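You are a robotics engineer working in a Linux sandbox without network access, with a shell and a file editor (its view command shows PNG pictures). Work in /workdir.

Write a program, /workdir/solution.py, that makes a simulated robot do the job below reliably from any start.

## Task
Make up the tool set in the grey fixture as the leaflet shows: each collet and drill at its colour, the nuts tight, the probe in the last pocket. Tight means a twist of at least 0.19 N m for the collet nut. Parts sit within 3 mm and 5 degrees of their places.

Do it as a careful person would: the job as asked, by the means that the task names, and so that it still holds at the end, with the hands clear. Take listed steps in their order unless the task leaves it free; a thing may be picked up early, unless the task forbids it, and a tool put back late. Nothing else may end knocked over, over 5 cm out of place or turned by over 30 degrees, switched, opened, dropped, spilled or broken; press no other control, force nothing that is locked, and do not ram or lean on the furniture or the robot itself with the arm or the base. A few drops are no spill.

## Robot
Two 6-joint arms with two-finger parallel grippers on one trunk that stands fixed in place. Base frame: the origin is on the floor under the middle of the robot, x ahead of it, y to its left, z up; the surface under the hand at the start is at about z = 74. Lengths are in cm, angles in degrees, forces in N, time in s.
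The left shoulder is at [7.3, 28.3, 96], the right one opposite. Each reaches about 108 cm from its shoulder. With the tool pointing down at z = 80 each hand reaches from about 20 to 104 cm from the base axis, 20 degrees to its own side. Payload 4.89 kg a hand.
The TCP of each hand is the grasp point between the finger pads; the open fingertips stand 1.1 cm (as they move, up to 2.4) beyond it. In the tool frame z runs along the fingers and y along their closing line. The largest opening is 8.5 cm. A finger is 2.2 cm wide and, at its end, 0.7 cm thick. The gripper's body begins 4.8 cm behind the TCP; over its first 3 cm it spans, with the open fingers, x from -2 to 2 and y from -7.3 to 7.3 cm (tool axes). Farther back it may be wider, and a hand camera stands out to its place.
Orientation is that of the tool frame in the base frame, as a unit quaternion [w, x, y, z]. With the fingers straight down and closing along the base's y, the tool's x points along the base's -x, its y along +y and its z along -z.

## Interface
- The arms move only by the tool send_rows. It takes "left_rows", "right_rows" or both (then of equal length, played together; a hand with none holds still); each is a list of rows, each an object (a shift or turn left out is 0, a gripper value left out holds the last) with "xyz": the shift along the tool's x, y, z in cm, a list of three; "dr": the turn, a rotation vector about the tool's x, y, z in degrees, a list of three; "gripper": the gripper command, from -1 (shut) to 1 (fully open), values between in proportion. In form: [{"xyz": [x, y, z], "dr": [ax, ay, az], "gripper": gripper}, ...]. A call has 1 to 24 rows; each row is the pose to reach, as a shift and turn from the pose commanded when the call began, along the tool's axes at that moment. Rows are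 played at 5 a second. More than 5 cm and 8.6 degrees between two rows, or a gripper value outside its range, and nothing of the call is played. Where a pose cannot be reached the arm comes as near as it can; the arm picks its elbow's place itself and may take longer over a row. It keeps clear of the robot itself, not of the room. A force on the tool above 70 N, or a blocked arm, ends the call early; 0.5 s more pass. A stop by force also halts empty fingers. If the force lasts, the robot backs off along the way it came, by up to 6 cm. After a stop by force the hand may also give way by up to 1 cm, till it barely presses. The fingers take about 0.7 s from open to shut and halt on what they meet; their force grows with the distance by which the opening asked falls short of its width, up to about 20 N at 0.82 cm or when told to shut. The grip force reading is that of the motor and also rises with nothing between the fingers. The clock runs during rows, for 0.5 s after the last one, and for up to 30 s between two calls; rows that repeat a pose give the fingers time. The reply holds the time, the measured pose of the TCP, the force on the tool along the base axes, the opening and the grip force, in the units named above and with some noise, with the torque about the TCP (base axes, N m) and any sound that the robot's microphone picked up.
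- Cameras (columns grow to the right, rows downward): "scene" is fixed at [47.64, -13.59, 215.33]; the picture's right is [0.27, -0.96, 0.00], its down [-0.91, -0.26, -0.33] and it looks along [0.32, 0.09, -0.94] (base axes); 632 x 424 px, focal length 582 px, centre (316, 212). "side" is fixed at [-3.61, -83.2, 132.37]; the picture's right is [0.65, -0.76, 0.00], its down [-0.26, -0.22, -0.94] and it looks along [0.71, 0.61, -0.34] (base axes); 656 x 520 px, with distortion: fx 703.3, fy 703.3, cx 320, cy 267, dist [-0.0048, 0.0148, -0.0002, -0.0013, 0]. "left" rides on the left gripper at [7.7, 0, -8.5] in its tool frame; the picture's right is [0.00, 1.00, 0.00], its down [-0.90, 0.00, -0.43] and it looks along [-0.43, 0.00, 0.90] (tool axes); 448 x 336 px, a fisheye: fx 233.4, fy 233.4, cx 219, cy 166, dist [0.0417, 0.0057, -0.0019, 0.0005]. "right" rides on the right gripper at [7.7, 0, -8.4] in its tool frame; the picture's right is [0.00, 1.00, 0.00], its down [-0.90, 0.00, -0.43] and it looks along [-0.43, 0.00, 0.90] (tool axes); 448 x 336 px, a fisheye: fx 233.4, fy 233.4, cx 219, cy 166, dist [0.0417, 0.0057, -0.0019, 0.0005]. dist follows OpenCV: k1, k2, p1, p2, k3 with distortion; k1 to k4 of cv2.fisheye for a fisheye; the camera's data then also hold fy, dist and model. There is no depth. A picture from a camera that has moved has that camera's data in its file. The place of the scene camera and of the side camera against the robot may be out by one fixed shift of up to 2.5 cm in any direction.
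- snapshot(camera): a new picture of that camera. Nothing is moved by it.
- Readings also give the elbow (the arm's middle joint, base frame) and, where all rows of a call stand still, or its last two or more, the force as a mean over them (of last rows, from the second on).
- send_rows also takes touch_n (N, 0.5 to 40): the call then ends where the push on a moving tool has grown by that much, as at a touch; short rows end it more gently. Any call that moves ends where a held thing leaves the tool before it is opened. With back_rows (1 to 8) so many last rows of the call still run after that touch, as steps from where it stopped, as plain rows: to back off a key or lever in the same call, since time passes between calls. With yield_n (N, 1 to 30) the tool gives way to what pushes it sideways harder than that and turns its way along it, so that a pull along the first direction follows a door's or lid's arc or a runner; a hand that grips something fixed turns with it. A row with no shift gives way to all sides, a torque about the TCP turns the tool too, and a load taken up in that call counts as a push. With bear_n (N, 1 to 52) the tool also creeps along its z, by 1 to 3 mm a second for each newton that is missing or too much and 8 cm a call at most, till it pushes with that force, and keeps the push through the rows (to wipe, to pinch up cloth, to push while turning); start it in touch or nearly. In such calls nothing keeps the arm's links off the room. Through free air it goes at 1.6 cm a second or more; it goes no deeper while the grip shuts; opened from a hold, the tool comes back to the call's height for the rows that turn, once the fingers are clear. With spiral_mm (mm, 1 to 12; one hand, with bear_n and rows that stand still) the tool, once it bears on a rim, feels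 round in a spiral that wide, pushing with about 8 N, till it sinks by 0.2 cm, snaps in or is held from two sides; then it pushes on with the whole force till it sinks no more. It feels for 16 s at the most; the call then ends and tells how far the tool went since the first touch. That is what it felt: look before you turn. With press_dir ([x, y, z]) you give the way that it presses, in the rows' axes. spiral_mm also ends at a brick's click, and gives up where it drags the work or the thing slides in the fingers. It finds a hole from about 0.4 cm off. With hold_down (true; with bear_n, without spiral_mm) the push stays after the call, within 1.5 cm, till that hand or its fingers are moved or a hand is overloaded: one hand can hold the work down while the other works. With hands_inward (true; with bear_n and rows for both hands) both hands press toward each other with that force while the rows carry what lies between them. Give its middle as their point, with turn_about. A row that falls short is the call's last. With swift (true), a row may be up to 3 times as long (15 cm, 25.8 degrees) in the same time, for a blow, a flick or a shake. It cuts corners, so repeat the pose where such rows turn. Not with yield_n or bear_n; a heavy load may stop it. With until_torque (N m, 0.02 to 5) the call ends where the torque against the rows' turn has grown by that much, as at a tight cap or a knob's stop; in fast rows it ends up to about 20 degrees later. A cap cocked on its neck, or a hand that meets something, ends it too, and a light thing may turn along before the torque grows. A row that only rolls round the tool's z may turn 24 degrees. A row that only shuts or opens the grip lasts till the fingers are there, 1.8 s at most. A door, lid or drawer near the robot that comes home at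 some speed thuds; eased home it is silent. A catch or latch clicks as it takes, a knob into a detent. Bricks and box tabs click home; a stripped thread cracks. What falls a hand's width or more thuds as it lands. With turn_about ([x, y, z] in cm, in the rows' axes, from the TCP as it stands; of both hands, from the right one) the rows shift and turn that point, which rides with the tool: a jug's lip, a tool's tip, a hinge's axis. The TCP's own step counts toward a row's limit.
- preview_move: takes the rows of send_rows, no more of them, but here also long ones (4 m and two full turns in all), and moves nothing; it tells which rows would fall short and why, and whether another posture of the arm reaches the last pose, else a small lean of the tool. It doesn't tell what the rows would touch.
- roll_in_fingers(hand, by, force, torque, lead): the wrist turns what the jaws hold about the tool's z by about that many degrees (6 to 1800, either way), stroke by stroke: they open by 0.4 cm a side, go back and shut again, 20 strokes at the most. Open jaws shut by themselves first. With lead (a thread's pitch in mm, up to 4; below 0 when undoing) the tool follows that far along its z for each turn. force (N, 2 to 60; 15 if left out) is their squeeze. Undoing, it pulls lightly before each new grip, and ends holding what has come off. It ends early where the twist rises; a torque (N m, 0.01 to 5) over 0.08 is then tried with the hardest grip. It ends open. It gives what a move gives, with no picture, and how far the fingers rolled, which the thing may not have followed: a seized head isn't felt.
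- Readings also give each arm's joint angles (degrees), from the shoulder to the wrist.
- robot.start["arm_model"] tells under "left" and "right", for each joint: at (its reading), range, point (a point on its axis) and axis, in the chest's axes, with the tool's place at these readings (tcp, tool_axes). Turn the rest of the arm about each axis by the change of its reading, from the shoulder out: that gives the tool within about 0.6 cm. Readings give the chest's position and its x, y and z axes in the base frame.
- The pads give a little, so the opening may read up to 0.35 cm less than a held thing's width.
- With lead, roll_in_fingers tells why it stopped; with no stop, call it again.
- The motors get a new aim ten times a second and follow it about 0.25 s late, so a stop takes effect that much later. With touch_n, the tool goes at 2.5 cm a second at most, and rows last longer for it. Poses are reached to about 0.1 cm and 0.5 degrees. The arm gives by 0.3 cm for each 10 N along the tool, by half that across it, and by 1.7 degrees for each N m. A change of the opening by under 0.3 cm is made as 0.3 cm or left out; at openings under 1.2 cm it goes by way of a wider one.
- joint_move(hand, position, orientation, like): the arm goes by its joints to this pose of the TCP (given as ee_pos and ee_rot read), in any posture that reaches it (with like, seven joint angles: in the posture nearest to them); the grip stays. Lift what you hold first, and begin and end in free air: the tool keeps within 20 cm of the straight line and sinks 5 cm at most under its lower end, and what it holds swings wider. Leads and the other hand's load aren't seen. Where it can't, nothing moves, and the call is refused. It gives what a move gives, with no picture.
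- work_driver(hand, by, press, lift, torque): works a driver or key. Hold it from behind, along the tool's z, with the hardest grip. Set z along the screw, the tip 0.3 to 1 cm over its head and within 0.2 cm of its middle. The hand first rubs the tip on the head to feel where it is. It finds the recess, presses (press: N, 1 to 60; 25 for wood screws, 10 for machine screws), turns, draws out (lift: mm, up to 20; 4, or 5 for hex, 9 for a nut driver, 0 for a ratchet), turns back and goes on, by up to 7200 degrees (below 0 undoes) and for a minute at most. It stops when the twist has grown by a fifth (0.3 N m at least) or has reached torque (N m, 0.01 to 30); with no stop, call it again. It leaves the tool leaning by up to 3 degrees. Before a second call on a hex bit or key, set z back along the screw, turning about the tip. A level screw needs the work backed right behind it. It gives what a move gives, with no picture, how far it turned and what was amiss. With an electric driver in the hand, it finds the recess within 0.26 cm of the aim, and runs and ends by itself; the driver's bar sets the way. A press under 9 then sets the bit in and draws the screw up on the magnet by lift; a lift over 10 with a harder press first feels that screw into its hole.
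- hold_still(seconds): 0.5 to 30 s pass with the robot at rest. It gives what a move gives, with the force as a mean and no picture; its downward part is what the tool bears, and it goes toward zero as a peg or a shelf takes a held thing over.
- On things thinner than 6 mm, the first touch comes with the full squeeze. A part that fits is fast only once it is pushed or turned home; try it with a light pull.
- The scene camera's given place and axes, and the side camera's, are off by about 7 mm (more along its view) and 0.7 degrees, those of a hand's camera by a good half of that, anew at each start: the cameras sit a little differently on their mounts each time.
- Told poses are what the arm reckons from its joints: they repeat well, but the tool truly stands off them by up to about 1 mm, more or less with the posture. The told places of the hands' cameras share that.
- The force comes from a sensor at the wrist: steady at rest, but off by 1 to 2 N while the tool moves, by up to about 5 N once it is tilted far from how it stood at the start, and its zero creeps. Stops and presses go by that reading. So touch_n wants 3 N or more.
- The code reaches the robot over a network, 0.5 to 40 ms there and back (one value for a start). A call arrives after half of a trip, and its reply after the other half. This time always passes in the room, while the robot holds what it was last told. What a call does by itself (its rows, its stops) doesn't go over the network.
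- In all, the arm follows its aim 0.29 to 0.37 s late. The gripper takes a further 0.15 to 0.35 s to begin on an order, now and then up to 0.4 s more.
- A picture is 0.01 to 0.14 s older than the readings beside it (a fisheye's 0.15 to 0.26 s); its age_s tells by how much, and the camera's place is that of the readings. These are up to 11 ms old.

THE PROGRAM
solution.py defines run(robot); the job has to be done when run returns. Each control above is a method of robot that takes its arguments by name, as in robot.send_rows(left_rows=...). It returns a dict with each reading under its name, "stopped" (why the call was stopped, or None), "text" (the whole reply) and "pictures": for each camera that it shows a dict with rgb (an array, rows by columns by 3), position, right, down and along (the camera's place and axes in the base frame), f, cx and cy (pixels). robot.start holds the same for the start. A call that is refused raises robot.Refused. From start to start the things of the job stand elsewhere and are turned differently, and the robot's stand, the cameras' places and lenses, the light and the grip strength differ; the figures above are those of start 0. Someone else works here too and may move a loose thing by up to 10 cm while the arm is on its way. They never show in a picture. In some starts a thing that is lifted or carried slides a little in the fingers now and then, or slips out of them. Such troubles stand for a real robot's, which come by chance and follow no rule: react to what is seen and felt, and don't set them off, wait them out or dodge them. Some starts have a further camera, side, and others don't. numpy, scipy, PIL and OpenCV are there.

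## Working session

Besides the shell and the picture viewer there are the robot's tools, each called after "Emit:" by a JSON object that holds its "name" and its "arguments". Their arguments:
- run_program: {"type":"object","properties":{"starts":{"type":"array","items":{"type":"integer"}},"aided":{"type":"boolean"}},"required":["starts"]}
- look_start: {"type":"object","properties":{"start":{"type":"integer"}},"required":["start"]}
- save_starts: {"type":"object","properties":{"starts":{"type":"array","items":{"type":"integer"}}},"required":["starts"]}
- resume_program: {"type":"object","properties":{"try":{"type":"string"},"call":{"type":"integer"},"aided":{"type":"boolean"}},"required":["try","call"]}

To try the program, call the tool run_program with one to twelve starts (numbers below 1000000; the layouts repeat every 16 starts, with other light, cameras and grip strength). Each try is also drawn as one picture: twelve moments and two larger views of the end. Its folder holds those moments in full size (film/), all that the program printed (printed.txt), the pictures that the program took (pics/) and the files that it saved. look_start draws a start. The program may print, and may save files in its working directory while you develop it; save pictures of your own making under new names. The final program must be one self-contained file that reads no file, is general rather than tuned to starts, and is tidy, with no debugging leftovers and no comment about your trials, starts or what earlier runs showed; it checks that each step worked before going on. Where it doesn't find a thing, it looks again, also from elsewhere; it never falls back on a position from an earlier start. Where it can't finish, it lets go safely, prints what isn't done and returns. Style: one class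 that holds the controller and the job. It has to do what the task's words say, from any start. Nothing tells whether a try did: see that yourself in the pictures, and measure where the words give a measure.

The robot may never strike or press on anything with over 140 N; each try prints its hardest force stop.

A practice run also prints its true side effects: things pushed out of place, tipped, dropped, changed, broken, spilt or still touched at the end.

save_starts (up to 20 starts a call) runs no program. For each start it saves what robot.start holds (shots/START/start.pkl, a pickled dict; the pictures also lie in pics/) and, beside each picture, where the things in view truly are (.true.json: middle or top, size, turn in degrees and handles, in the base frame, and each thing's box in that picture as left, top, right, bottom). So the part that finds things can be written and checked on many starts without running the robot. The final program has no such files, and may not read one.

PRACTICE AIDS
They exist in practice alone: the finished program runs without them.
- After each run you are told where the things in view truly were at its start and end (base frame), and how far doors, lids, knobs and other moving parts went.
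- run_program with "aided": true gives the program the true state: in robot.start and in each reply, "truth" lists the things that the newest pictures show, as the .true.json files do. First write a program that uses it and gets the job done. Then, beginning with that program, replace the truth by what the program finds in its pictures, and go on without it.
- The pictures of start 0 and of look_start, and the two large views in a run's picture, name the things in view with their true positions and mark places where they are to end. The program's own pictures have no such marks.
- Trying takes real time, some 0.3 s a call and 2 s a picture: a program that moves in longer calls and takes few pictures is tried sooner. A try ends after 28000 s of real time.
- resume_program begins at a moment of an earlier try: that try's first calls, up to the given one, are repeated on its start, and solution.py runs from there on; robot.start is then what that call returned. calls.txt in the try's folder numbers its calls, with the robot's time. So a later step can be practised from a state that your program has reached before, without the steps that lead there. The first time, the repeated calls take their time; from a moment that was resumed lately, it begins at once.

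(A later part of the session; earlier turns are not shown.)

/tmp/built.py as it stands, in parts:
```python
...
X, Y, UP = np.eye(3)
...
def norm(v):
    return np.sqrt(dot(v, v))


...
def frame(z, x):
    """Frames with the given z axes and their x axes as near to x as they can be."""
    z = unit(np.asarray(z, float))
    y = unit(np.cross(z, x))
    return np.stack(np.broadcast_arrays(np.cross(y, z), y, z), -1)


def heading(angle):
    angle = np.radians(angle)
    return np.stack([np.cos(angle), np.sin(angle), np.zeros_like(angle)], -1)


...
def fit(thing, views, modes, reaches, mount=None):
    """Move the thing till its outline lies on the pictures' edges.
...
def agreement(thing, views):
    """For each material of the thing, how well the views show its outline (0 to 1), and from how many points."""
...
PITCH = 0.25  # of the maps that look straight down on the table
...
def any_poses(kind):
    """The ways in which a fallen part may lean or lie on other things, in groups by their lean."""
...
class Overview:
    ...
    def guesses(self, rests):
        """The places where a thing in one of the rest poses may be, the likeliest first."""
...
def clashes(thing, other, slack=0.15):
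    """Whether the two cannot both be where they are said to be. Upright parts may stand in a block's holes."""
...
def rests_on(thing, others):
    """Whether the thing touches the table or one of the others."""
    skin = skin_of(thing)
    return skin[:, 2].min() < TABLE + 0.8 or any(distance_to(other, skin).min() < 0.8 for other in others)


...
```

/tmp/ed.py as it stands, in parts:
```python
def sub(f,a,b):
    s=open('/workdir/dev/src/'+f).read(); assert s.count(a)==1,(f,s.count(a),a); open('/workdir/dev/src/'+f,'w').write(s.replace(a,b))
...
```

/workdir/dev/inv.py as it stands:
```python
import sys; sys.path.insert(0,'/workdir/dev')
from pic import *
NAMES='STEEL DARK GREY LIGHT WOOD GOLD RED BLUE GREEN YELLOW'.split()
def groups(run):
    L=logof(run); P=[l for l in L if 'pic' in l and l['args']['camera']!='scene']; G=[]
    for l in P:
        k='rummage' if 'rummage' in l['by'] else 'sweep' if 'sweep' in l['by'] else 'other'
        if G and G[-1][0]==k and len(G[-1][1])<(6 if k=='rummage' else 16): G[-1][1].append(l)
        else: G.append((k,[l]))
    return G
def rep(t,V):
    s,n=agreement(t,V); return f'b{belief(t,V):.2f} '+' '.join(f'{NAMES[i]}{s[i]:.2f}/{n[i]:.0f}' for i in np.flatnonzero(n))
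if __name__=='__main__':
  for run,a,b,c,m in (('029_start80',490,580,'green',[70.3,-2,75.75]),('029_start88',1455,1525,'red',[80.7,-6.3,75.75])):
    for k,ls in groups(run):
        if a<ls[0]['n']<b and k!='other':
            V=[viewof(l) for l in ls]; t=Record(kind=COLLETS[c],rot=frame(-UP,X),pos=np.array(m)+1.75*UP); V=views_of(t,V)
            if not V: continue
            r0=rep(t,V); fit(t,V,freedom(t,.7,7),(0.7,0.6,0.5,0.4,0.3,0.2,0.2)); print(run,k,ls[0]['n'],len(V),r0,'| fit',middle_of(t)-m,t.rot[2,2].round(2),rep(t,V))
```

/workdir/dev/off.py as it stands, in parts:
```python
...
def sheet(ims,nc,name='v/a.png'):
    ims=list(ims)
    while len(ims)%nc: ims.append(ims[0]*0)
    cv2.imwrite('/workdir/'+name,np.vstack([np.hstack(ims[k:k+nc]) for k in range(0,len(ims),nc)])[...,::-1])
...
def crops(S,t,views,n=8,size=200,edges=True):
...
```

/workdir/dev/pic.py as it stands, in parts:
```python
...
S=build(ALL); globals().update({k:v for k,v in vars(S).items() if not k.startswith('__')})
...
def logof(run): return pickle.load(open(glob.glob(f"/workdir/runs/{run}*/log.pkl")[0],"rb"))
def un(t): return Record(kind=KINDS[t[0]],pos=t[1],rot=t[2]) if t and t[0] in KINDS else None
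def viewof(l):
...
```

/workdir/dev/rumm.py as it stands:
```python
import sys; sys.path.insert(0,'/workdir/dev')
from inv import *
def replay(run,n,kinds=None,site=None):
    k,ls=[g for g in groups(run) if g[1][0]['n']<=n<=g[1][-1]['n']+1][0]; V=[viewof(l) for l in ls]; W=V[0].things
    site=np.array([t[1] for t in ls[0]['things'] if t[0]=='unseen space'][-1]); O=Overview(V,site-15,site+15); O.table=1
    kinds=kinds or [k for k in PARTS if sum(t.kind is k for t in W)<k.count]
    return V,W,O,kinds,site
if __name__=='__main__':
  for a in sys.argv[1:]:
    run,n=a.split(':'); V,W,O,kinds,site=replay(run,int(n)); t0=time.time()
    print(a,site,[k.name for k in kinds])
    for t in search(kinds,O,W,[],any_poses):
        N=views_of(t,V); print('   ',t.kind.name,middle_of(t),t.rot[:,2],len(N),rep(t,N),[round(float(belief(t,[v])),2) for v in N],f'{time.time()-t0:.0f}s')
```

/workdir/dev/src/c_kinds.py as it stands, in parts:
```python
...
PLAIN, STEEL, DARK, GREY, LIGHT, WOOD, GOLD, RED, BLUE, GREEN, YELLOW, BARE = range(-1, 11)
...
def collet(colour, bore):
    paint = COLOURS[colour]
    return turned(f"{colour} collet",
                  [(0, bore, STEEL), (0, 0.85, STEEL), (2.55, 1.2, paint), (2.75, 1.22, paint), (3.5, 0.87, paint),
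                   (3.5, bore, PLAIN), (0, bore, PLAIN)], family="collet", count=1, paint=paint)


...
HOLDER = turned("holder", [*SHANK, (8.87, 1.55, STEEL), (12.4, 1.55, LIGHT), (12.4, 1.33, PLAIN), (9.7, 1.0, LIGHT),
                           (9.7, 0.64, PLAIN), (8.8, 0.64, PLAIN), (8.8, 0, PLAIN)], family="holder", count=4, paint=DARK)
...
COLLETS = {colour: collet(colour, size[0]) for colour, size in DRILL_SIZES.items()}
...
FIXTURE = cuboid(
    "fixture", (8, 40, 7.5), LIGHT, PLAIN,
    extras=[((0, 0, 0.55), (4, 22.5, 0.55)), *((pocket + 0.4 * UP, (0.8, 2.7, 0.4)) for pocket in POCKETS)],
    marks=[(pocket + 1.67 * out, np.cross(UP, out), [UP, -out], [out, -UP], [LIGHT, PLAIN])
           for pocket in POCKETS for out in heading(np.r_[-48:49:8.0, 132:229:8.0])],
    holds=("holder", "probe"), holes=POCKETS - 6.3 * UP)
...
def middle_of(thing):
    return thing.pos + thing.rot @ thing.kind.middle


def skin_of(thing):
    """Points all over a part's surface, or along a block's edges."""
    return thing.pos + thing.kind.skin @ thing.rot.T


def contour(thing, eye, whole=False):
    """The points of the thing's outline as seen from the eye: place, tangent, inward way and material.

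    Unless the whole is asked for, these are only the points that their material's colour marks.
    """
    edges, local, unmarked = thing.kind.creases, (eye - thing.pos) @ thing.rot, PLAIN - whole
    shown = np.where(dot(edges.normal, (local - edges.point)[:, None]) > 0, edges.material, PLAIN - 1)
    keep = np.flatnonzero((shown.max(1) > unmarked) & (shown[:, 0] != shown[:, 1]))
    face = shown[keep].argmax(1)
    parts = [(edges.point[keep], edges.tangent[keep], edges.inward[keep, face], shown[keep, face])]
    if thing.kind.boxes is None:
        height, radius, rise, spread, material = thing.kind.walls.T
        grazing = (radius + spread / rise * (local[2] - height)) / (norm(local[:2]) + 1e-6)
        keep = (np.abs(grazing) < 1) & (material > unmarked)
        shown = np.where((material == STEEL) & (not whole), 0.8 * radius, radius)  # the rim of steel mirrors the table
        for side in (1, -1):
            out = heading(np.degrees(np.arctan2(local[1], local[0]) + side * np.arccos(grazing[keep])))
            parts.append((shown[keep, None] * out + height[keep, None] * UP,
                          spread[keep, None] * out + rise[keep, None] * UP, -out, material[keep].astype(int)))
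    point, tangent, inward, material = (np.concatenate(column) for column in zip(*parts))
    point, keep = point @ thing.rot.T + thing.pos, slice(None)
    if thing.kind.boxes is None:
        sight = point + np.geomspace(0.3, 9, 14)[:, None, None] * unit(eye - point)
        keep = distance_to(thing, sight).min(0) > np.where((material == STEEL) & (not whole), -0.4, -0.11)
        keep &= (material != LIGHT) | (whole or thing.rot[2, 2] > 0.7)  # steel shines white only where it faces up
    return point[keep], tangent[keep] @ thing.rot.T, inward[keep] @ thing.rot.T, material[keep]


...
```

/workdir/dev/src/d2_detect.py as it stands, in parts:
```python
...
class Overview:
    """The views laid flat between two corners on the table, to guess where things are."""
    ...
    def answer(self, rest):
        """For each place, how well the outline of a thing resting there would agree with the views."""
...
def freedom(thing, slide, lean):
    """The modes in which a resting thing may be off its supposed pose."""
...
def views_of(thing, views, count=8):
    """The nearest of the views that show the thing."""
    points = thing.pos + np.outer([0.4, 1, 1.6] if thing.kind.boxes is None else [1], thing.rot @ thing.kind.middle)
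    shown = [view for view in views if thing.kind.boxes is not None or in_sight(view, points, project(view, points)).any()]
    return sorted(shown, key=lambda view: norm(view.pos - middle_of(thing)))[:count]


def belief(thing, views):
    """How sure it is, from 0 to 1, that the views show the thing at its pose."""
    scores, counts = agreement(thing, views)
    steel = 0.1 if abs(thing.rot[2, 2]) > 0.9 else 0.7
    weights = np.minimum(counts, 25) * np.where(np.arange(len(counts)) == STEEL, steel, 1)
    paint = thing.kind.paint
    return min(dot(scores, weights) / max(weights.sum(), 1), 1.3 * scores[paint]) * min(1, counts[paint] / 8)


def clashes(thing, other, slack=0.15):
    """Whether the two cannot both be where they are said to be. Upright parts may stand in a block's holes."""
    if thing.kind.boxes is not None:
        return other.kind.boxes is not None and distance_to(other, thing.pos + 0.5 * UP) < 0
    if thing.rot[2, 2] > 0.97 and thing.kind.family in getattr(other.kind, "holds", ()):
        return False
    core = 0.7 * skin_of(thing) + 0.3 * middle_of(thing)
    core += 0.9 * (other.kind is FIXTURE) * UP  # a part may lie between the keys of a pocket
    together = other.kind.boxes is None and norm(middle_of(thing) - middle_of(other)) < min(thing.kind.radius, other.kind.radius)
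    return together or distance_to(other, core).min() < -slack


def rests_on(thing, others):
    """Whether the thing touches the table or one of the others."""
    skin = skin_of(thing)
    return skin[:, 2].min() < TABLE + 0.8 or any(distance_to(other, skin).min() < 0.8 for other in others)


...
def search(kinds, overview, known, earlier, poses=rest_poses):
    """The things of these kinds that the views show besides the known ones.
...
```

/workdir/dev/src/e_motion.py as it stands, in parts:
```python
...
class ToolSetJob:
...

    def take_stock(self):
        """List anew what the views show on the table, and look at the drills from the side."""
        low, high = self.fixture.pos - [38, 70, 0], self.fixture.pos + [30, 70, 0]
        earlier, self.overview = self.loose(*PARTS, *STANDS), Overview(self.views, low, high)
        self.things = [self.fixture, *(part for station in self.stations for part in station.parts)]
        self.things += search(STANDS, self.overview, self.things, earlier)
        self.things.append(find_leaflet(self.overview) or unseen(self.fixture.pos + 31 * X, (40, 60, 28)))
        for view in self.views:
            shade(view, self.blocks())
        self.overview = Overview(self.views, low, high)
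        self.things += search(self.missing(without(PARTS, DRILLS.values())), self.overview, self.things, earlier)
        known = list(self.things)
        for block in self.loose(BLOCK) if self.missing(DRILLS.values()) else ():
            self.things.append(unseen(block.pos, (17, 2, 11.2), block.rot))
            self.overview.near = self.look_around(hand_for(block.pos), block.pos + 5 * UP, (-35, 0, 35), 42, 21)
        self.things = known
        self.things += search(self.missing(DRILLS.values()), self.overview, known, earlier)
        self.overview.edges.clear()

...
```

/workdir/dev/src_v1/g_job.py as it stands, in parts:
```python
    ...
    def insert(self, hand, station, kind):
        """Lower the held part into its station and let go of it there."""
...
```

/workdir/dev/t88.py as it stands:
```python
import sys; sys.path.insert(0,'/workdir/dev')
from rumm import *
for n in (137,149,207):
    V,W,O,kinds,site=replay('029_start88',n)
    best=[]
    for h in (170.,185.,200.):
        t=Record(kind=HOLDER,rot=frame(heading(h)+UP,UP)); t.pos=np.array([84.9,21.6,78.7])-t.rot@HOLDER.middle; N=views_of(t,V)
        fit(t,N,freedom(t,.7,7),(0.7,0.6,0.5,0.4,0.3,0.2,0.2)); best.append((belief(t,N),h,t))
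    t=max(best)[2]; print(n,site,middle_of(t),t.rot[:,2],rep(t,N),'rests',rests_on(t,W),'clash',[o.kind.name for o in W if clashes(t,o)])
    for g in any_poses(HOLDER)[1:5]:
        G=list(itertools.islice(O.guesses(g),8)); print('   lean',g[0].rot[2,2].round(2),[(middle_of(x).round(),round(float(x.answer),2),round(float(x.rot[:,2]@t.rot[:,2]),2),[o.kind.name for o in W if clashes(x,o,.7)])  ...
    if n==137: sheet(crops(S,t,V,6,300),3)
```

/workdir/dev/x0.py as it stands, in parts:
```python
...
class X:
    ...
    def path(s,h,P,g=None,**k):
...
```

```bash
cd /workdir; sed -n 240,460p dev/src/g_job.py; cat dev/pic.py
```

```text
            if not cramped:
                return
            station = min(self.stations, key=lambda station: norm(station.pos - cramped[0].pos))
            self.make_handy(cramped, *self.goal_at(station, HOLDER))

    def centre(self, hand, station):
        """Measure where the station's axis is for this hand, by its collet."""
        collet = station.parts[1]
        self.inspect(hand, collet)
        for thing in [station, *station.parts]:
            thing.pos = np.r_[collet.pos[:2], thing.pos[2]]

    def fetch(self, station, kind):
        """Lift a part of the kind in a grip that suits the station. Returns the hand."""
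        for count in range(8):
            need(self.loose(kind), f"no {kind.name} is to be seen")
            plan = best_of(self.transfer(thing, *self.goal_at(station, kind)) for thing in self.loose(kind))
            if not plan:
                self.make_handy(self.loose(kind), *self.goal_at(station, kind), count > 1)
                continue
            if kind.family == "drill":
                self.centre(plan.hand, station)
            views = self.inspect(plan.hand, plan.thing)
            plan = self.transfer(plan.thing, *self.goal_at(station, kind), [plan.hand])
            if plan:
                self.lift(plan, views)
                return plan.hand
        raise Trouble(f"no way to fetch the {kind.name}")

    def feel(self, part, start=1.5):
        """Touch the top of a part at its station. Returns whether it is there; if so, its height is set."""
        grip, plans = feeling_grip(part.kind), []
        for hand in SIDE:
            options = self.holds(hand, part, grip, start + 0.5, np.abs(grip.pitch) < 56)
            options.score += grip.merit - 0.005 * norm(self.aim[hand][0] - part.pos)
            plans.append(one_of(options, options.score.argmax(), hand=hand))
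        plan = best_of(plans)
        need(np.isfinite(plan.score), f"no room to touch the {part.kind.name}")
        self.set_grip(plan.hand, grip.width)
        need(self.travel(plan.hand, plan.pos + start * UP, plan.rot), f"no way to the {part.kind.name}")
        lowest = plan.pos - (1.45 + above_place(part)) * UP
        self.glide(plan.hand, lowest, step=0.2, touch_n=4)
        short = self.pose(plan.hand)[0][2] - lowest[2]
        self.glide(plan.hand, plan.pos + (start + 0.5) * UP)
        if short > 0.17:
            part.pos = part.pos + (short - 0.45 - above_place(part)) * UP
        return short > 0.17

    def height_of(self, part):
        """How far a part at its station is felt to stand above its place."""
        need(self.feel(part), f"the {part.kind.name} isn't at its place")
        return above_place(part)

    def twist_felt(self, hand, part):
        """The torque on the hand about the part's axis."""
        lever = (self.pose(hand)[0] - part.pos) / 100
        return self.reading[f"{hand}_torque"][2] + np.cross(lever, self.reading[f"{hand}_wrist_force"])[2]

    def start_turning(self, part, sink):
        """Put the open hand around a part at its station. Returns the stroke that it can give it, that much lower."""
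        part.pos = part.pos - sink * UP
        stroke = self.stroke_for(part, turning_grip(part.kind))
        start = stroke.pos[0] + sink * UP
        self.set_grip(stroke.hand, stroke.width + 1.2)
        need(self.travel(stroke.hand, start + STAND_OFF * stroke.way[0], stroke.rot[0]), f"no way to the {part.kind.name}")
        self.reach_in(stroke.hand, start, stroke.way[0], part.kind.name)
        return stroke

    def turn_once(self, stroke, pos):
        """Grip and turn through the poses till the torque grows. Returns whether it did, and the last row."""
        hand = stroke.hand
        need(-0.7 < self.set_grip(hand, 0) - stroke.width < 0.5, "the fingers missed the part to be turned")
        resisted = self.play(hand, pos, stroke.rot, until_torque=0.2)
        last = int(norm(turn_between(stroke.rot, self.pose(hand)[1])).argmin())
        self.way_out = hand, stroke.way[last], stroke.width + 1.2
        return resisted, last

    def seat(self, part):
        """Turn a part, bearing lightly on it, till it has sunk to its place."""
        for _ in range(7):
            above = self.height_of(part)
            if above < SEATED:
                return
            stroke = self.start_turning(part, 0.12 if part.kind.length > 11 else min(above, 0.4))
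            self.turn_once(stroke, stroke.pos)
            self.back_out()
        raise Trouble(f"the {part.kind.name} doesn't sink to its place")

    def tighten(self, nut):
        """Screw a nut down in strokes till it takes the twist that makes it tight.

        Weak pads slip before the whole margin is reached, so it shrinks with each stroke that stalls.
        """
        above = max(self.height_of(nut), 0)
        stroke = self.start_turning(nut, above)
        hand, gone, stalls = stroke.hand, 0.0, 0
        for _ in range(60):
            heights = np.maximum(above - THREAD * (gone + 7.5 * np.arange(len(stroke.pos))) / 360, 0)
            pos = stroke.pos + np.outer(heights - 0.1, UP)
            stalled, last = self.turn_once(stroke, pos)
            rows = np.minimum(last + np.arange(5 + stalls % 4 if stalled else 1), len(pos) - 1)
            last = rows[-1]
            self.play(hand, pos[[*rows, last]], stroke.rot[[*rows, last]])
            twist = self.twist_felt(hand, nut)
            self.set_grip(hand, stroke.width + 1.2)
            if twist - self.twist_felt(hand, nut) > TIGHT + max(0.12 - 0.02 * stalls, 0.03):
                self.back_out()
                need(self.height_of(nut) < SEATED, "the nut is jammed above its place")
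                return
            gone, stalls = gone + 7.5 * last, stalls + bool(stalled)
            self.play(hand, stroke.pos[last::-1] + heights[last] * UP, stroke.rot[last::-1])
        raise Trouble("the nut doesn't come tight")

    @staticmethod
    def has(station, kind):
        return any(part.kind is kind for part in station.parts)

    def fill(self, station, kind):
        """One step of the leaflet at one station."""
        if not self.has(station, kind):
            goal, rise = self.goal_at(station, kind)
            part = self.lower(self.fetch(station, kind), goal, rise)
            part.pos, part.rot = goal.pos, goal.rot
            station.parts.append(part)
        (self.tighten if kind is NUT else self.seat)(station.parts[-1])

    # ----------------------------------------------------------------------------- recovery

    def let_go(self):
        """Empty the hands, laying down what they still hold, and draw them back."""
        for hand, load in self.load.items():
            if self.holding(hand) and not self.way_out:
                spots = itertools.chain([load.home], self.free_spots(self.held(hand), self.held(hand)))
                for spot in itertools.islice((spot for spot in spots if self.giving(hand, spot, 3.0)), 4):
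                    with suppress(Trouble):
                        self.lay_down(hand, spot)
                        break
            if self.holding(hand):
                self.glide(hand, self.aim[hand][0] - 30 * UP, step=0.5, touch_n=4)
            if self.load[hand]:
                self.way_out = self.way_out or (hand, -self.aim[hand][1][:, 2], min(load.width + 1.2, OPEN))
            self.load[hand] = None
        if self.way_out:
            self.back_out()

    def review(self, station, kind):
        """Feel whether the part that was being put in is at its station, whatever went wrong."""
        self.things = without(self.things, [part for part in station.parts if part.kind is kind])
        station.parts = [part for part in station.parts if part.kind is not kind]
        part = self.goal_at(station, kind)[0]
        self.things.append(part)
        try:
            if self.feel(part, 5.0):
                station.parts.append(part)
        finally:
            self.things = without(self.things, without([part], station.parts))

    def attempt(self, work):
        """Do some work. After a mishap, get clear, look at everything anew and try again."""
        for _ in range(ATTEMPTS):
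            try:
                if self.unsure:
                    self.let_go()
                    if self.step:
                        self.review(*self.step)
                    self.survey()
                    self.unsure = False
                work()
                return True
            except (Trouble, self.robot.Refused) as trouble:
                print(f"Mishap: {trouble}.")
                self.mishaps += [self.at_work] if self.at_work else []
                self.at_work, self.unsure = None, True
        return False

    def steps(self):
        """The leaflet's steps in their order, as (station, kind of part)."""
        tools = self.stations[:4]
        return [*((station, HOLDER) for station in tools), *((station, COLLETS[station.name]) for station in tools),
                *((station, DRILLS[station.name]) for station in tools), *((station, NUT) for station in tools),
                *((station, PROBE) for station in self.stations[4:])]

    def due(self):
        """The steps whose turn it is: those of one family, at the stations that aren't put off."""
        steps = [step for step in self.to_do if not step[0].put_off]
        return [step for step in steps if step[1].family == steps[0][1].family]

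    def advance(self):
        """Do the next step. Among parts of one family, one that is hemmed in waits for the others."""
        begun = [step for step in self.due() if self.has(*step)]
        free = (step for step in self.due() if np.isfinite(self.handiest(self.loose(step[1]))[0]))
        self.step = next(itertools.chain(begun, free, self.due()))
        self.fill(*self.step)
        self.to_do, self.step = without(self.to_do, [self.step]), None

    def work_through(self):
        """Do the steps that are left. A station where one fails for good is put off."""
        for station in self.stations:
            station.put_off = False
        while self.due():
            if not self.attempt(self.advance):
                (self.step or self.due()[0])[0].put_off, self.step = True, None

    def run(self):
        self.attempt(self.clear_out)
        self.to_do = self.steps()
        for _ in range(ROUNDS):
            self.work_through()
        self.let_go()
        self.clear_hands()
        for station, kind in self.to_do:
            print(f"Not done: the {kind.name} at the {station.name} pocket.")
        if self.fixture is None:
            print("Nothing is done: the fixture wasn't found.")


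def run(robot):
    ToolSetJob(robot).run()
# pic.py RUNDIR n1 n2 ... : snapshots with the believed things drawn in
import sys; sys.path.insert(0,'/workdir/dev')
from off import *
S=build(ALL); globals().update({k:v for k,v in vars(S).items() if not k.startswith('__')})
KINDS={k.name:k for k in [FIXTURE,RACK,TRAY,BLOCK,LEAFLET,*PARTS]}
def logof(run): return pickle.load(open(glob.glob(f"/workdir/runs/{run}*/log.pkl")[0],"rb"))
def un(t): return Record(kind=KINDS[t[0]],pos=t[1],rot=t[2]) if t and t[0] in KINDS else None
def viewof(l):
    pic=dict(l['pic']); pic['rgb']=cv2.imdecode(pic['rgb'],-1); h=l['args']['camera']
    v=make_view(pic,h,l['read'][h+'_grip_width']); remount(v,l['mount'][h])
    v.things=[un(t) for t in l['things'] if un(t)]; shade(v,[t for t in v.things if t.kind.boxes is not None])
    v.load=None; v.colour=pic["rgb"]/255
    if l['load'][h]:
        w,x,y,z=l['read'][h+'_ee_rot']; R=Rotation.from_quat([x,y,z,w]).as_matrix(); t=un(l['load'][h])
        v.load=Record(kind=t.kind,pos=l['read'][h+'_ee_pos']+R@t.pos,rot=R@t.rot)
    return v
if __name__=='__main__':
    L=logof(sys.argv[1]); ims=[]
    P=[l for l in L if 'pic' in l and l['args']['camera']!='scene']
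    if len(sys.argv)<3: print([(l['n'],l['by'][-4:-1]) for l in P[16:]]); sys.exit()
    for n in sys.argv[2:]:
        l=[l for l in P if l['n']==abs(int(n))][0]; v=viewof(l)
        ims.append(overlay(S,v,(v.things+[v.load]*bool(v.load))*(int(n)>0),2 if len(sys.argv)<7 else 1))
    sheet(ims,min(len(ims),2 if len(sys.argv)<7 else 3))
```

```bash
cd /workdir; cp -r dev/src dev/src_v8; cat dev/ed.py; cat dev/off.py | head -80; time python3 dev/inv.py
```

```text
def sub(f,a,b):
    s=open('/workdir/dev/src/'+f).read(); assert s.count(a)==1,(f,s.count(a),a); open('/workdir/dev/src/'+f,'w').write(s.replace(a,b))
def between(f,a,b,new):
    s=open('/workdir/dev/src/'+f).read(); assert s.count(a)==1,(f,s.count(a),a); i=s.index(a); j=s.index(b,i+len(a)); open('/workdir/dev/src/'+f,'w').write(s[:i]+new+s[j:])
import sys,pickle,glob,numpy as np,cv2,time,types,os
sys.path.insert(0,'/workdir')
np.set_printoptions(linewidth=220,suppress=True,precision=2)
def build(parts):
    src=''.join(open(f'/workdir/dev/src/{p}').read() for p in parts)
    open('/tmp/built.py','w').write(src)
    m=types.ModuleType('S'); exec(compile(src,'/tmp/built.py','exec'),m.__dict__); return m
def survey(s):
    return pickle.load(open(glob.glob(f'/workdir/runs/01[123]_start{16+s}/log.pkl')[0],'rb'))
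def truth(log):
    T={}
    for l in log:
        for t in l.get('truth') or []: T[t['name'],tuple(t['centre'])]=t
    return list(T.values())
COL={0:(255,255,255),1:(0,255,255),2:(255,255,0),3:(255,0,255),4:(0,0,255),5:(255,128,0),6:(0,255,0),7:(255,255,0),8:(255,0,0),9:(0,0,255)}
def overlay(S,v,things,s=2,free=False):
    im=np.ascontiguousarray(np.clip(v.colour*255,0,255).astype('u1'))
    if free: im[v.free==0]=im[v.free==0]//2+np.array([60,0,0],'u1')
    im=cv2.resize(im,None,fx=s,fy=s,interpolation=cv2.INTER_CUBIC)
    for t in things:
        P,_,_,m=S.contour(t,v.pos); px=S.project(v,P); ok=S.in_sight(v,P,px)
        for p,k in zip(px[ok],m[ok]): cv2.circle(im,tuple(np.round((p+.5)*s-.5).astype(int).tolist()),1 if s>=2 else 0,COL[int(k)],-1)
    return im
def sheet(ims,nc,name='v/a.png'):
    ims=list(ims)
    while len(ims)%nc: ims.append(ims[0]*0)
    cv2.imwrite('/workdir/'+name,np.vstack([np.hstack(ims[k:k+nc]) for k in range(0,len(ims),nc)])[...,::-1])
def short(n): return n.replace('collet holder','holder').replace('setting ','').replace('collet nut','nut').replace('-topped','').replace('-banded','')
def crops(S,t,views,n=8,size=200,edges=True):
    out=[]
    for v in S.views_of(t,views,n):
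        c=S.project(v,S.middle_of(t)); r=max(14,v.focal*(t.kind.length/2+1.2)/S.norm(S.middle_of(t)-v.pos)); k=size/2/r
        M=np.array([[k,0,size/2-k*c[0]],[0,k,size/2-k*c[1]]])
        im=cv2.warpAffine(np.clip(v.colour*255,0,255).astype('u1'),M,(size,size),flags=cv2.INTER_CUBIC)
        P,_,_,m=S.contour(t,v.pos); px=S.project(v,P); ok=S.in_sight(v,P,px)
        for p,q in zip(px[ok],m[ok]):
            x,y=np.round(M@[*p,1]).astype(int); 
            if edges and 0<=x<size-1 and 0<=y<size-1: im[y:y+2,x:x+2]=COL[int(q)]
        out.append(im)
    return out+[np.zeros((size,size,3),'u1')]*(n-len(out))
def load(S,s):
    C=pickle.load(open('/workdir/dev/cal2.pkl','rb')); D=survey(s)
    V=[S.make_view(l['pic'],l['cam'],8.5) for l in D['log'] if l['cam'] in S.SIDE]
    for v in V: S.remount(v,C[s,v.hand][0])
    kinds={k.name:k for k in [S.FIXTURE,S.RACK,S.TRAY,S.BLOCK,S.LEAFLET,*S.PARTS]}
    W=[S.Record(kind=kinds[n],pos=p,rot=R) for n,p,R in pickle.load(open(f'/workdir/dev/world{s}.pkl','rb'))]
    for v in V: S.shade(v,[t for t in W if t.kind.boxes is not None])
    return V,W,truth(D['log']),kinds
ALL=['a_head.py','b_geom.py','c_kinds.py','d_pics.py','d2_detect.py','d3_grips.py','e_motion.py','f_plan.py','g_job.py']
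def world(S,s):
    kinds={k.name:k for k in [S.FIXTURE,S.RACK,S.TRAY,S.BLOCK,S.LEAFLET,*S.PARTS]}
    W=[S.Record(kind=kinds[n],pos=p,rot=R@S.yaw(90.*(n in('tray','drill block')))) for n,p,R in pickle.load(open(f'/workdir/dev/world{s}.pkl','rb')) if 'drill' not in n or 'block' in n]
    for t in truth(survey(s)['log']):
        if 'drill' in t['name']: W.append(S.Record(kind=kinds[short(t['name'])],pos=np.array([*t['centre'][:2],74.6]),rot=np.eye(3)))
    class R: start={f'{h}_ee_{k}':v for h in S.SIDE for k,v in (('pos',[52,68*S.SIDE[h],110]),('rot',[0,0,1,0]))}
    J=S.ToolSetJob(R); J.things=W; J.fixture=W[0]
    return J
def plan_view(S,things,c,half=13,px=260,extra=None):
    k=px/(2*half); r,q=np.indices((px,px)); P=np.dstack([c[0]+half-r/k,c[1]+half-q/k,np.zeros((px,px))])
    im=np.full((px,px,3),235,'u1')
    for z in (74.5,75.2,76.2,77,79,81):
        P[...,2]=z
        for t in things:
            m=S.distance_to(t,P)<0; g=int(200-(z-74)*14)
            im[m]=(g,g,255) if t.kind is S.RACK else (g,g,g) if t.kind.boxes is not None else (255,g-40,g-60) if t.kind is S.PROBE else (g-40,180,g-40)
    if extra is not None:
        for x,y,z,rad in extra:
            if z<83: cv2.circle(im,(int((c[1]+half-y)*k),int((c[0]+half-x)*k)),max(1,int(rad*k)),(0,0,0),1)
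    im[:2]=0; im[:,:2]=0
    return im
029_start80 sweep 497 8 b0.00 STEEL0.79/189 GREEN0.00/234 | fit [ 0.04  0.04 -0.07] -1.0 b0.00 STEEL0.78/188 GREEN0.00/236
029_start80 rummage 538 6 b0.00 STEEL0.87/159 GREEN0.00/158 | fit [ 0.    0.01 -0.02] -1.0 b0.00 STEEL0.86/159 GREEN0.00/158
029_start80 rummage 550 1 b0.01 GREEN0.01/28 | fit [-0.    0.04  0.01] -1.0 b0.01 GREEN0.01/28
029_start80 rummage 564 5 b0.00 STEEL0.70/136 GREEN0.00/141 | fit [-0.03  0.02 -0.12] -1.0 b0.00 STEEL0.68/135 GREEN0.00/142
029_start80 rummage 579 5 b0.00 STEEL0.61/129 GREEN0.00/149 | fit [-0.01 -0.   -0.05] -1.0 b0.00 STEEL0.60/129 GREEN0.00/143
029_start88 sweep 1458 8 b0.05 STEEL0.71/198 RED0.04/229 | fit [-0.07  0.05  0.01] -1.0 b0.07 STEEL0.74/192 RED0.05/233
029_start88 rummage 1499 6 b0.08 STEEL0.71/143 RED0.07/146 | fit [-0.12  0.08 -0.03] -1.0 b0.09 STEEL0.77/144 RED0.07/147
029_start88 rummage 1511 6 b0.04 STEEL0.75/138 RED0.03/172 | fit [-0.07  0.02  0.02] -1.0 b0.04 STEEL0.83/140 RED0.03/176
real	0m5.816s
user	0m5.619s
sys	0m0.401s
```

```bash
cd /workdir/dev; python3 - <<'E'
from ed import *
sub('c_kinds.py','''def contour(thing, eye, whole=False):''','''def on_its_head(thing):
    """Whether the thing is a collet that hides its paint under itself."""
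    return thing.kind.family == "collet" and thing.rot[2, 2] < -0.9


def contour(thing, eye, whole=False):''')
sub('c_kinds.py','''only where it faces up
''','''only where it faces up
        keep &= (material == STEEL) | (whole or not on_its_head(thing))
''')
sub('d2_detect.py','''    scores, counts = agreement(thing, views)
    steel''','''    scores, counts = agreement(thing, views)
    if on_its_head(thing):
        return (scores[STEEL] - 0.2) * min(1, counts[STEEL] / 30)
    steel''')
sub('d2_detect.py','''    core += 0.9 * (other.kind is FIXTURE) * UP  # a part may lie between the keys of a pocket
''','''    if other.kind is FIXTURE:  # a part may lie between the keys of a pocket
        core[np.abs((core - other.pos) @ other.rot[:, 0]) < 1.5] += 0.9 * UP
''')
sub('d2_detect.py','''    """Whether the thing touches the table or one of the others."""
    skin = skin_of(thing)
''','''    """Whether the thing touches the table or one of the others; a short one has to do so under its middle."""
    skin = skin_of(thing)
    if thing.kind.boxes is None and thing.kind.length < 4:
        skin = np.array([[*middle_of(thing)[:2], skin[:, 2].min()]])
''')
E
cat > fp.py <<'E'
# false positives: search for collets on their head with all else known
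import sys; sys.path.insert(0,'/workdir/dev')
from inv import *
def sweep_of(run,n=None):
    G=[g for g in groups(run) if g[0]=='sweep']; k,ls=G[0] if n is None else [g for g in G if g[1][0]['n']<=n<=g[1][-1]['n']+1][0]
    L=logof(run); after=[l for l in L if 'pic' in l and l['n']>ls[-1]['n'] and l['args']['camera']!='scene' and 'take_stock' not in l['by'] and 'rummage' not in l['by']][0]
    W=[un(t) for t in after['things'] if un(t)]; V=[]
    for l in ls:
        l=dict(l); l['things']=after['things']; l['mount']=after['mount']; V.append(viewof(l))
    f=[t for t in W if t.kind is FIXTURE][0]
    return V,W,Overview(V,f.pos-[38,70,0],f.pos+[30,70,0])
if __name__=='__main__':
  for a in sys.argv[1:]:
    run,*n=a.split(':'); V,W,O=sweep_of(run,int(n[0]) if n else None); t0=time.time()
    kinds=[k for k in COLLETS.values() if not any(t.kind is k for t in W)] or [collet('green',.5)]
    S.SURE=0.2
    print(a,[k.name for k in kinds],[(t.kind.name,middle_of(t).round(1),t.rot[2,2].round(2),rep(t,views_of(t,V))) for t in search(kinds,O,W,[])],f'{time.time()-t0:.0f}s')
E
cd ..; python3 dev/rumm.py 029_start80:548 029_start88:1509; python3 dev/fp.py 029_start80:500 029_start88:1460 029_start80 029_start81 029_start84 029_start87 029_start88 029_start90
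```

```text
029_start80:548 [71.05 -1.95 74.  ] ['green collet']
029_start88:1509 [75.2  -4.09 74.  ] ['holder', 'red collet', 'blue collet']Traceback (most recent call last):
  File "/workdir/dev/fp.py", line 14, in <module>
    run,*n=a.split(':'); V,W,O=sweep_of(run,int(n[0]) if n else None); t0=time.time()
                               ~~~~~~~~^^^^^^^^^^^^^^^^^^^^^^^^^^^^^^
  File "/workdir/dev/fp.py", line 10, in sweep_of
    f=[t for t in W if t.kind is FIXTURE][0]
      ~~~~~~~~~~~~~~~~~~~~~~~~~~~~~~~~~~~^^^
IndexError: list index out of range
```

```bash
cd /workdir; sed -i "s/and 'rummage' not in l\['by'\]\]\[0\]/and 'rummage' not in l['by'] and any(t[0]=='fixture' for t in l['things'])][0]/" dev/fp.py; cat > dev/t80.py <<'E'
import sys; sys.path.insert(0,'/workdir/dev')
from rumm import *
for run,n,c,m in (('029_start80',548,'green',[70.3,-2,75.75]),('029_start88',1509,'red',[80.7,-6.3,75.75])):
    V,W,O,kinds,site=replay(run,n)
    t=Record(kind=COLLETS[c],rot=frame(-UP,X),pos=np.array(m)+1.75*UP); N=views_of(t,V)
    print(rep(t,N),'rests',rests_on(t,W),'clash',[o.kind.name for o in W if clashes(t,o)])
    g=any_poses(COLLETS[c])[-1]; print(len(g),g[0].rot[2,2],[ (len(x),x[0].rot[2,2].round(2)) for x in any_poses(COLLETS[c])])
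    print([(middle_of(x).round(),round(float(x.answer),2)) for x in itertools.islice(O.guesses(g),8)])
    p,_,inw,mat=contour(g[0],middle_of(g[0])+300*UP); print(len(p),mat,norm(inw[:,:2]).round(2))
    sheet(crops(S,t,V,6,300),3)
E
python3 dev/t80.py
```

```text
b0.67 STEEL0.87/159 rests True clash []
15 -0.9999999999989999 [(15, np.float64(1.0)), (90, np.float64(0.87)), (165, np.float64(0.5)), (195, np.float64(0.0)), (165, np.float64(-0.5)), (90, np.float64(-0.87)), (15, np.float64(-1.0))]
[]
0 [] []
b0.51 STEEL0.71/143 rests True clash []
15 -0.9999999999989999 [(15, np.float64(1.0)), (90, np.float64(0.87)), (165, np.float64(0.5)), (195, np.float64(0.0)), (165, np.float64(-0.5)), (90, np.float64(-0.87)), (15, np.float64(-1.0))]
[]
0 [] []
```

View /workdir/v/a.png

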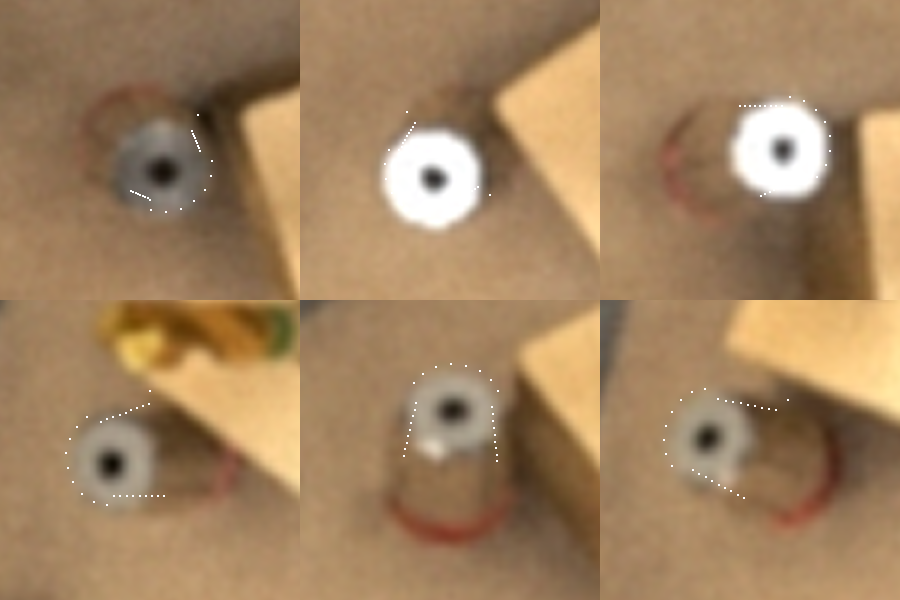

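```bash
cd /workdir/dev; python3 - <<'E'
from ed import *
sub('c_kinds.py','[(0, bore, STEEL), (0, 0.85, STEEL)','[(0, bore, GREY), (0, 0.85, STEEL)')
sub('c_kinds.py','''        keep &= (material == STEEL) | (whole or not on_its_head(thing))
''','''        if thing.kind.family == "collet" and not whole:
            keep &= (material == GREY) == on_its_head(thing)
''')
sub('c_kinds.py','''a collet that hides its paint under itself."""''','''a collet that hides its paint and shows its grey foot instead."""''')
sub('d2_detect.py','(scores[STEEL] - 0.2) * min(1, counts[STEEL] / 30)','(scores[GREY] - 0.3) * min(1, counts[GREY] / 30)')
E
cd ..; python3 dev/t80.py; python3 dev/rumm.py 029_start80:548 029_start88:1509; python3 dev/fp.py 029_start80:500 029_start88:1460 029_start80 029_start81 029_start84 029_start87 029_start88 029_start90
```

```text
b0.70 GREY1.00/114 rests True clash []
15 -0.9999999999989999 [(15, np.float64(1.0)), (90, np.float64(0.87)), (165, np.float64(0.5)), (195, np.float64(0.0)), (165, np.float64(-0.5)), (90, np.float64(-0.87)), (15, np.float64(-1.0))]
[(array([70., -2., 76.]), 1.0), (array([ 82., -10.,  85.]), 0.92), (array([70., -8., 77.]), 0.88), (array([68.,  2., 77.]), 0.86), (array([ 70., -16.,  77.]), 0.86), (array([ 80., -13.,  86.]), 0.83), (array([ 73., -15.,  86.]), 0.82), (array([77., 12., 86.]), 0.82)]
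19 [2 2 2 2 2 2 2 2 2 2 2 2 2 2 2 2 2 2 2] [1. 1. 1. 1. 1. 1. 1. 1. 1. 1. 1. 1. 1. 1. 1. 1. 1. 1. 1.]
b0.50 GREY0.80/114 rests True clash []
15 -0.9999999999989999 [(15, np.float64(1.0)), (90, np.float64(0.87)), (165, np.float64(0.5)), (195, np.float64(0.0)), (165, np.float64(-0.5)), (90, np.float64(-0.87)), (15, np.float64(-1.0))]
[(array([80., -6., 76.]), 1.0), (array([ 86., -17.,  83.]), 0.92), (array([73., 10., 84.]), 0.9), (array([82.,  2., 85.]), 0.89), (array([ 85., -15.,  85.]), 0.88), (array([74.,  7., 86.]), 0.88), (array([81.,  0., 76.]), 0.85), (array([65.,  9., 76.]), 0.85)]
19 [2 2 2 2 2 2 2 2 2 2 2 2 2 2 2 2 2 2 2] [1. 1. 1. 1. 1. 1. 1. 1. 1. 1. 1. 1. 1. 1. 1. 1. 1. 1. 1.]
029_start80:548 [71.05 -1.95 74.  ] ['green collet']
    green collet [70.27 -1.97 75.65] [-0.02  0.01 -1.  ] 6 b0.70 GREY1.00/114 [0.44, 0.44, 0.44, 0.44, 0.44, 0.44] 2s
029_start88:1509 [75.2  -4.09 74.  ] ['holder', 'red collet', 'blue collet']
    red collet [80.55 -6.28 75.53] [-0.02 -0.03 -1.  ] 6 b0.61 GREY0.91/114 [0.44, 0.44, 0.44, 0.35, 0.38, 0.27] 27s
029_start80:500 ['green collet'] [('green collet', array([70.3, -2. , 75.6]), np.float64(-1.0), 'b0.70 GREY1.00/152')] 2s
029_start88:1460 ['red collet', 'blue collet'] [('red collet', array([80.5, -6.2, 75.6]), np.float64(-1.0), 'b0.60 GREY0.90/152'), ('blue collet', array([ 61.9, -36. ,  75.2]), np.float64(0.01), 'b0.29 STEEL0.04/33 BLUE0.61/14')] 5s
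029_start80 ['green collet'] [('green collet', array([70. , -1.9, 75.3]), np.float64(-0.07), 'b0.45 STEEL0.03/178 GREEN0.75/261')] 3s
029_start81 ['green collet'] [('green collet', array([107.5, -66.5,  75.7]), np.float64(1.0), 'b0.28 STEEL0.10/54 GREEN0.30/79')] 3s
029_start84 ['green collet'] [('green collet', array([ 94.5, -66.5,  75.7]), np.float64(-1.0), 'b0.26 GREY0.56/54')] 3s
029_start87 ['green collet'] [('green collet', array([ 68.7, -76.6,  75.7]), np.float64(-1.0), 'b0.37 GREY0.67/51')] 3s
029_start88 ['green collet'] [('green collet', array([ 89.5, -71.5,  75.8]), np.float64(-1.0), 'b0.21 GREY0.51/37')] 3s
029_start90 ['green collet'] [('green collet', array([ 89.5, -71.5,  75.8]), np.float64(-1.0), 'b0.42 GREY0.96/19')] 5s
```

```bash
cd /workdir/dev; python3 - <<'E'
from ed import *
sub('d2_detect.py','counts[GREY] / 30)','counts[GREY] / 70)')
E
cd ..; time python3 dev/t88.py
```

```text
137 [86.88 20.29 74.  ] [84.86 21.51 78.54] [-0.67  0.18  0.72] b0.35 STEEL0.25/663 DARK0.63/360 LIGHT0.15/361 rests True clash []
   lean 0.95 [] [0.42, 0.41, 0.41, 0.41, 0.39, 0.39, 0.39, 0.39]
   lean 0.81 [] [0.4, 0.4, 0.37, 0.36, 0.35, 0.35, 0.35, 0.34]
   lean 0.59 [(array([85., 24., 79.]), 0.41, 0.88, [])] [0.44, 0.42, 0.42, 0.42, 0.41, 0.39, 0.39, 0.39]
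   lean 0.31 [] [0.53, 0.53, 0.52, 0.51, 0.49, 0.49, 0.49, 0.49]
149 [89.94 13.02 74.  ] [84.95 21.71 78.64] [-0.72  0.08  0.69] b0.39 STEEL0.09/668 DARK0.60/340 rests True clash []
   lean 0.95 [] [0.46, 0.41, 0.4, 0.4, 0.39, 0.38, 0.38, 0.38]
   lean 0.81 [(array([84., 24., 79.]), 0.39, 0.85, [])] [0.42, 0.39, 0.39, 0.38, 0.36, 0.36, 0.36, 0.35]
   lean 0.59 [(array([85., 24., 79.]), 0.43, 0.92, []), (array([87., 24., 78.]), 0.4, 0.92, [])] [0.5, 0.47, 0.47, 0.43, 0.41, 0.41, 0.41, 0.4]
   lean 0.31 [] [0.51, 0.51, 0.5, 0.5, 0.49, 0.47, 0.46, 0.45]
207 [86.88 20.29 74.  ] [84.88 21.51 78.52] [-0.67  0.18  0.72] b0.36 STEEL0.25/667 DARK0.64/360 LIGHT0.16/357 rests True clash []
   lean 0.95 [] [0.41, 0.41, 0.41, 0.41, 0.4, 0.39, 0.39, 0.39]
   lean 0.81 [] [0.4, 0.38, 0.37, 0.36, 0.35, 0.35, 0.35, 0.34]
   lean 0.59 [(array([85., 24., 79.]), 0.41, 0.88, [])] [0.44, 0.44, 0.43, 0.41, 0.41, 0.4, 0.39, 0.39]
   lean 0.31 [] [0.54, 0.52, 0.51, 0.5, 0.5, 0.49, 0.49, 0.49]
real	0m16.837s
user	0m16.604s
sys	0m0.448s
```

View /workdir/v/a.png

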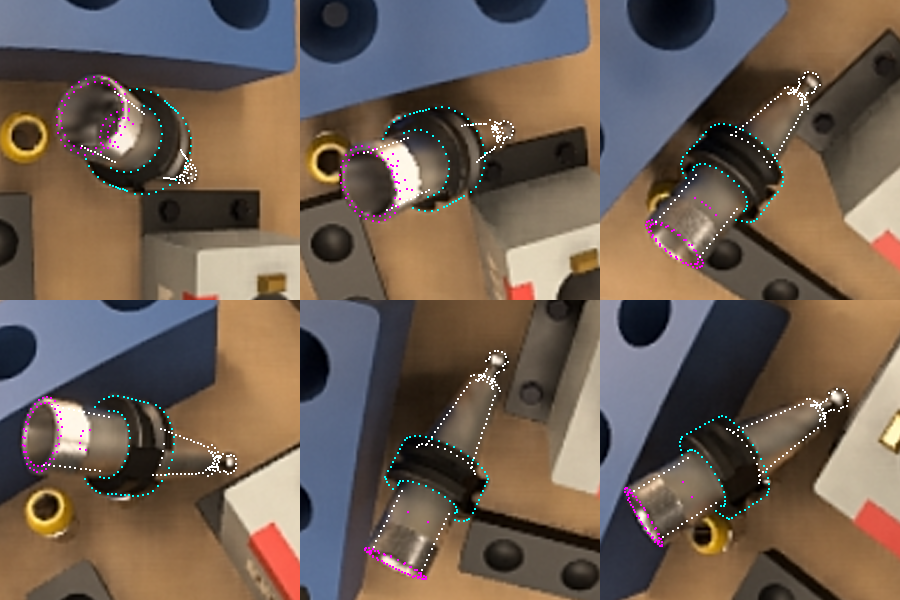

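```bash
cd /workdir/dev; python3 - <<'E'
from ed import *
sub('c_kinds.py','(whole or thing.rot[2, 2] > 0.7)','(whole or thing.rot[2, 2] > 0.9)')
sub('d2_detect.py','    steel = 0.1 if abs(thing.rot[2, 2]) > 0.9 else 0.7\n','    steel = np.interp(abs(thing.rot[2, 2]), [0.3, 0.9], [0.7, 0.1])  # steep steel mirrors the table\n')
E
cat > t88b.py <<'E'
import sys; sys.path.insert(0,'/workdir/dev')
from rumm import *
for n in (137,149):
    V,W,O,kinds,site=replay('029_start88',n)
    t=Record(kind=HOLDER,rot=frame(heading(170.)+UP,UP)); t.pos=np.array([84.9,21.6,78.7])-t.rot@HOLDER.middle; N=views_of(t,V)
    fit(t,N,freedom(t,.7,7),(0.7,0.6,0.5,0.4,0.3,0.2,0.2)); print(n,middle_of(t),t.rot[:,2],rep(t,N))
    m=middle_of(t); rest=Record(kind=HOLDER,rot=t.rot,pos=t.pos-m*[1,1,0]); A=O.answer(rest); c=((m-O.corner)[:2]/PITCH).round().astype(int)
    print(' answer at true',A[c[0]-2:c[0]+3,c[1]-2:c[1]+3].max(),'max',A.max())
    t0=time.time()
    for g in any_poses(HOLDER)[1:5]:
        out=[]
        for x in itertools.islice((x for x in O.guesses(g) if not any(clashes(x,o,.7) for o in W)),8):
            d0=norm(middle_of(x)-m); N=views_of(x,V)
            fit(x,N,freedom(x,1.5,14),(2,1.5,1,0.7,0.6,0.5,0.4,0.3,0.2,0.2))
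            out.append(f'{x.answer:.2f}:{d0:.0f}>{norm(middle_of(x)-m):.0f} b{belief(x,N):.2f}{"" if rests_on(x,W) and not any(clashes(x,o) for o in W) else "x"}')
        print('   lean',g[0].rot[2,2].round(2),out,f'{time.time()-t0:.0f}')
E
cd ..; time python3 dev/t88b.py
```

```text
137 [84.89 21.5  78.54] [-0.69  0.18  0.71] b0.54 STEEL0.25/674 DARK0.63/360
 answer at true 0.28573644 max 0.28573644
   lean 0.95 ['0.42:14>14 b0.11x', '0.41:17>17 b0.03x', '0.41:18>18 b0.12', '0.39:17>17 b0.09x', '0.39:11>10 b0.12x', '0.39:18>18 b0.10x', '0.39:18>18 b0.13x', '0.38:18>18 b0.06x'] 1
   lean 0.81 ['0.46:5>4 b0.17', '0.46:3>3 b0.23', '0.44:8>8 b0.19', '0.43:16>16 b0.05x', '0.42:13>14 b0.10x', '0.42:12>13 b0.10x', '0.41:3>3 b0.19', '0.41:8>8 b0.05x'] 3
   lean 0.59 ['0.42:6>6 b0.17x', '0.42:8>7 b0.21', '0.41:3>2 b0.25', '0.39:15>15 b0.13x', '0.38:4>3 b0.23', '0.38:15>15 b0.13x', '0.36:12>12 b0.11x', '0.36:11>10 b0.09x'] 4
   lean 0.31 ['0.44:4>4 b0.18', '0.43:8>8 b0.21x', '0.40:15>15 b0.06x', '0.39:4>4 b0.16x', '0.38:15>16 b0.11x', '0.36:4>3 b0.10', '0.35:10>10 b0.12x', '0.34:13>13 b0.14x'] 5
149 [84.94 21.49 78.58] [-0.7   0.18  0.7 ] b0.52 STEEL0.24/612 DARK0.61/344
 answer at true 0.34199876 max 0.34199876
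   lean 0.95 ['0.46:23>23 b0.07x', '0.41:24>24 b0.08x', '0.40:12>13 b0.13x', '0.40:22>21 b0.06x', '0.39:20>20 b0.07', '0.38:8>8 b0.08x', '0.38:13>13 b0.12x', '0.38:21>22 b0.08'] 2
   lean 0.81 ['0.51:5>5 b0.11', '0.49:7>7 b0.20x', '0.43:16>16 b0.18x', '0.43:22>22 b0.13x', '0.43:7>7 b0.30', '0.42:7>7 b0.19x', '0.42:12>12 b0.11x', '0.40:10>10 b0.13x'] 3
   lean 0.59 ['0.47:6>5 b0.22', '0.47:10>10 b0.13x', '0.43:3>2 b0.24', '0.41:11>11 b0.15x', '0.41:10>10 b0.12x', '0.41:12>11 b0.14x', '0.40:3>4 b0.21x', '0.40:10>9 b0.11x'] 4
   lean 0.31 ['0.44:6>6 b0.22', '0.43:3>3 b0.24', '0.42:7>7 b0.21x', '0.41:9>9 b0.10x', '0.38:20>20 b0.22x', '0.37:4>5 b0.21x', '0.37:8>9 b0.15x', '0.37:2>0 b0.52'] 5
real	0m12.134s
user	0m12.084s
sys	0m0.260s
```

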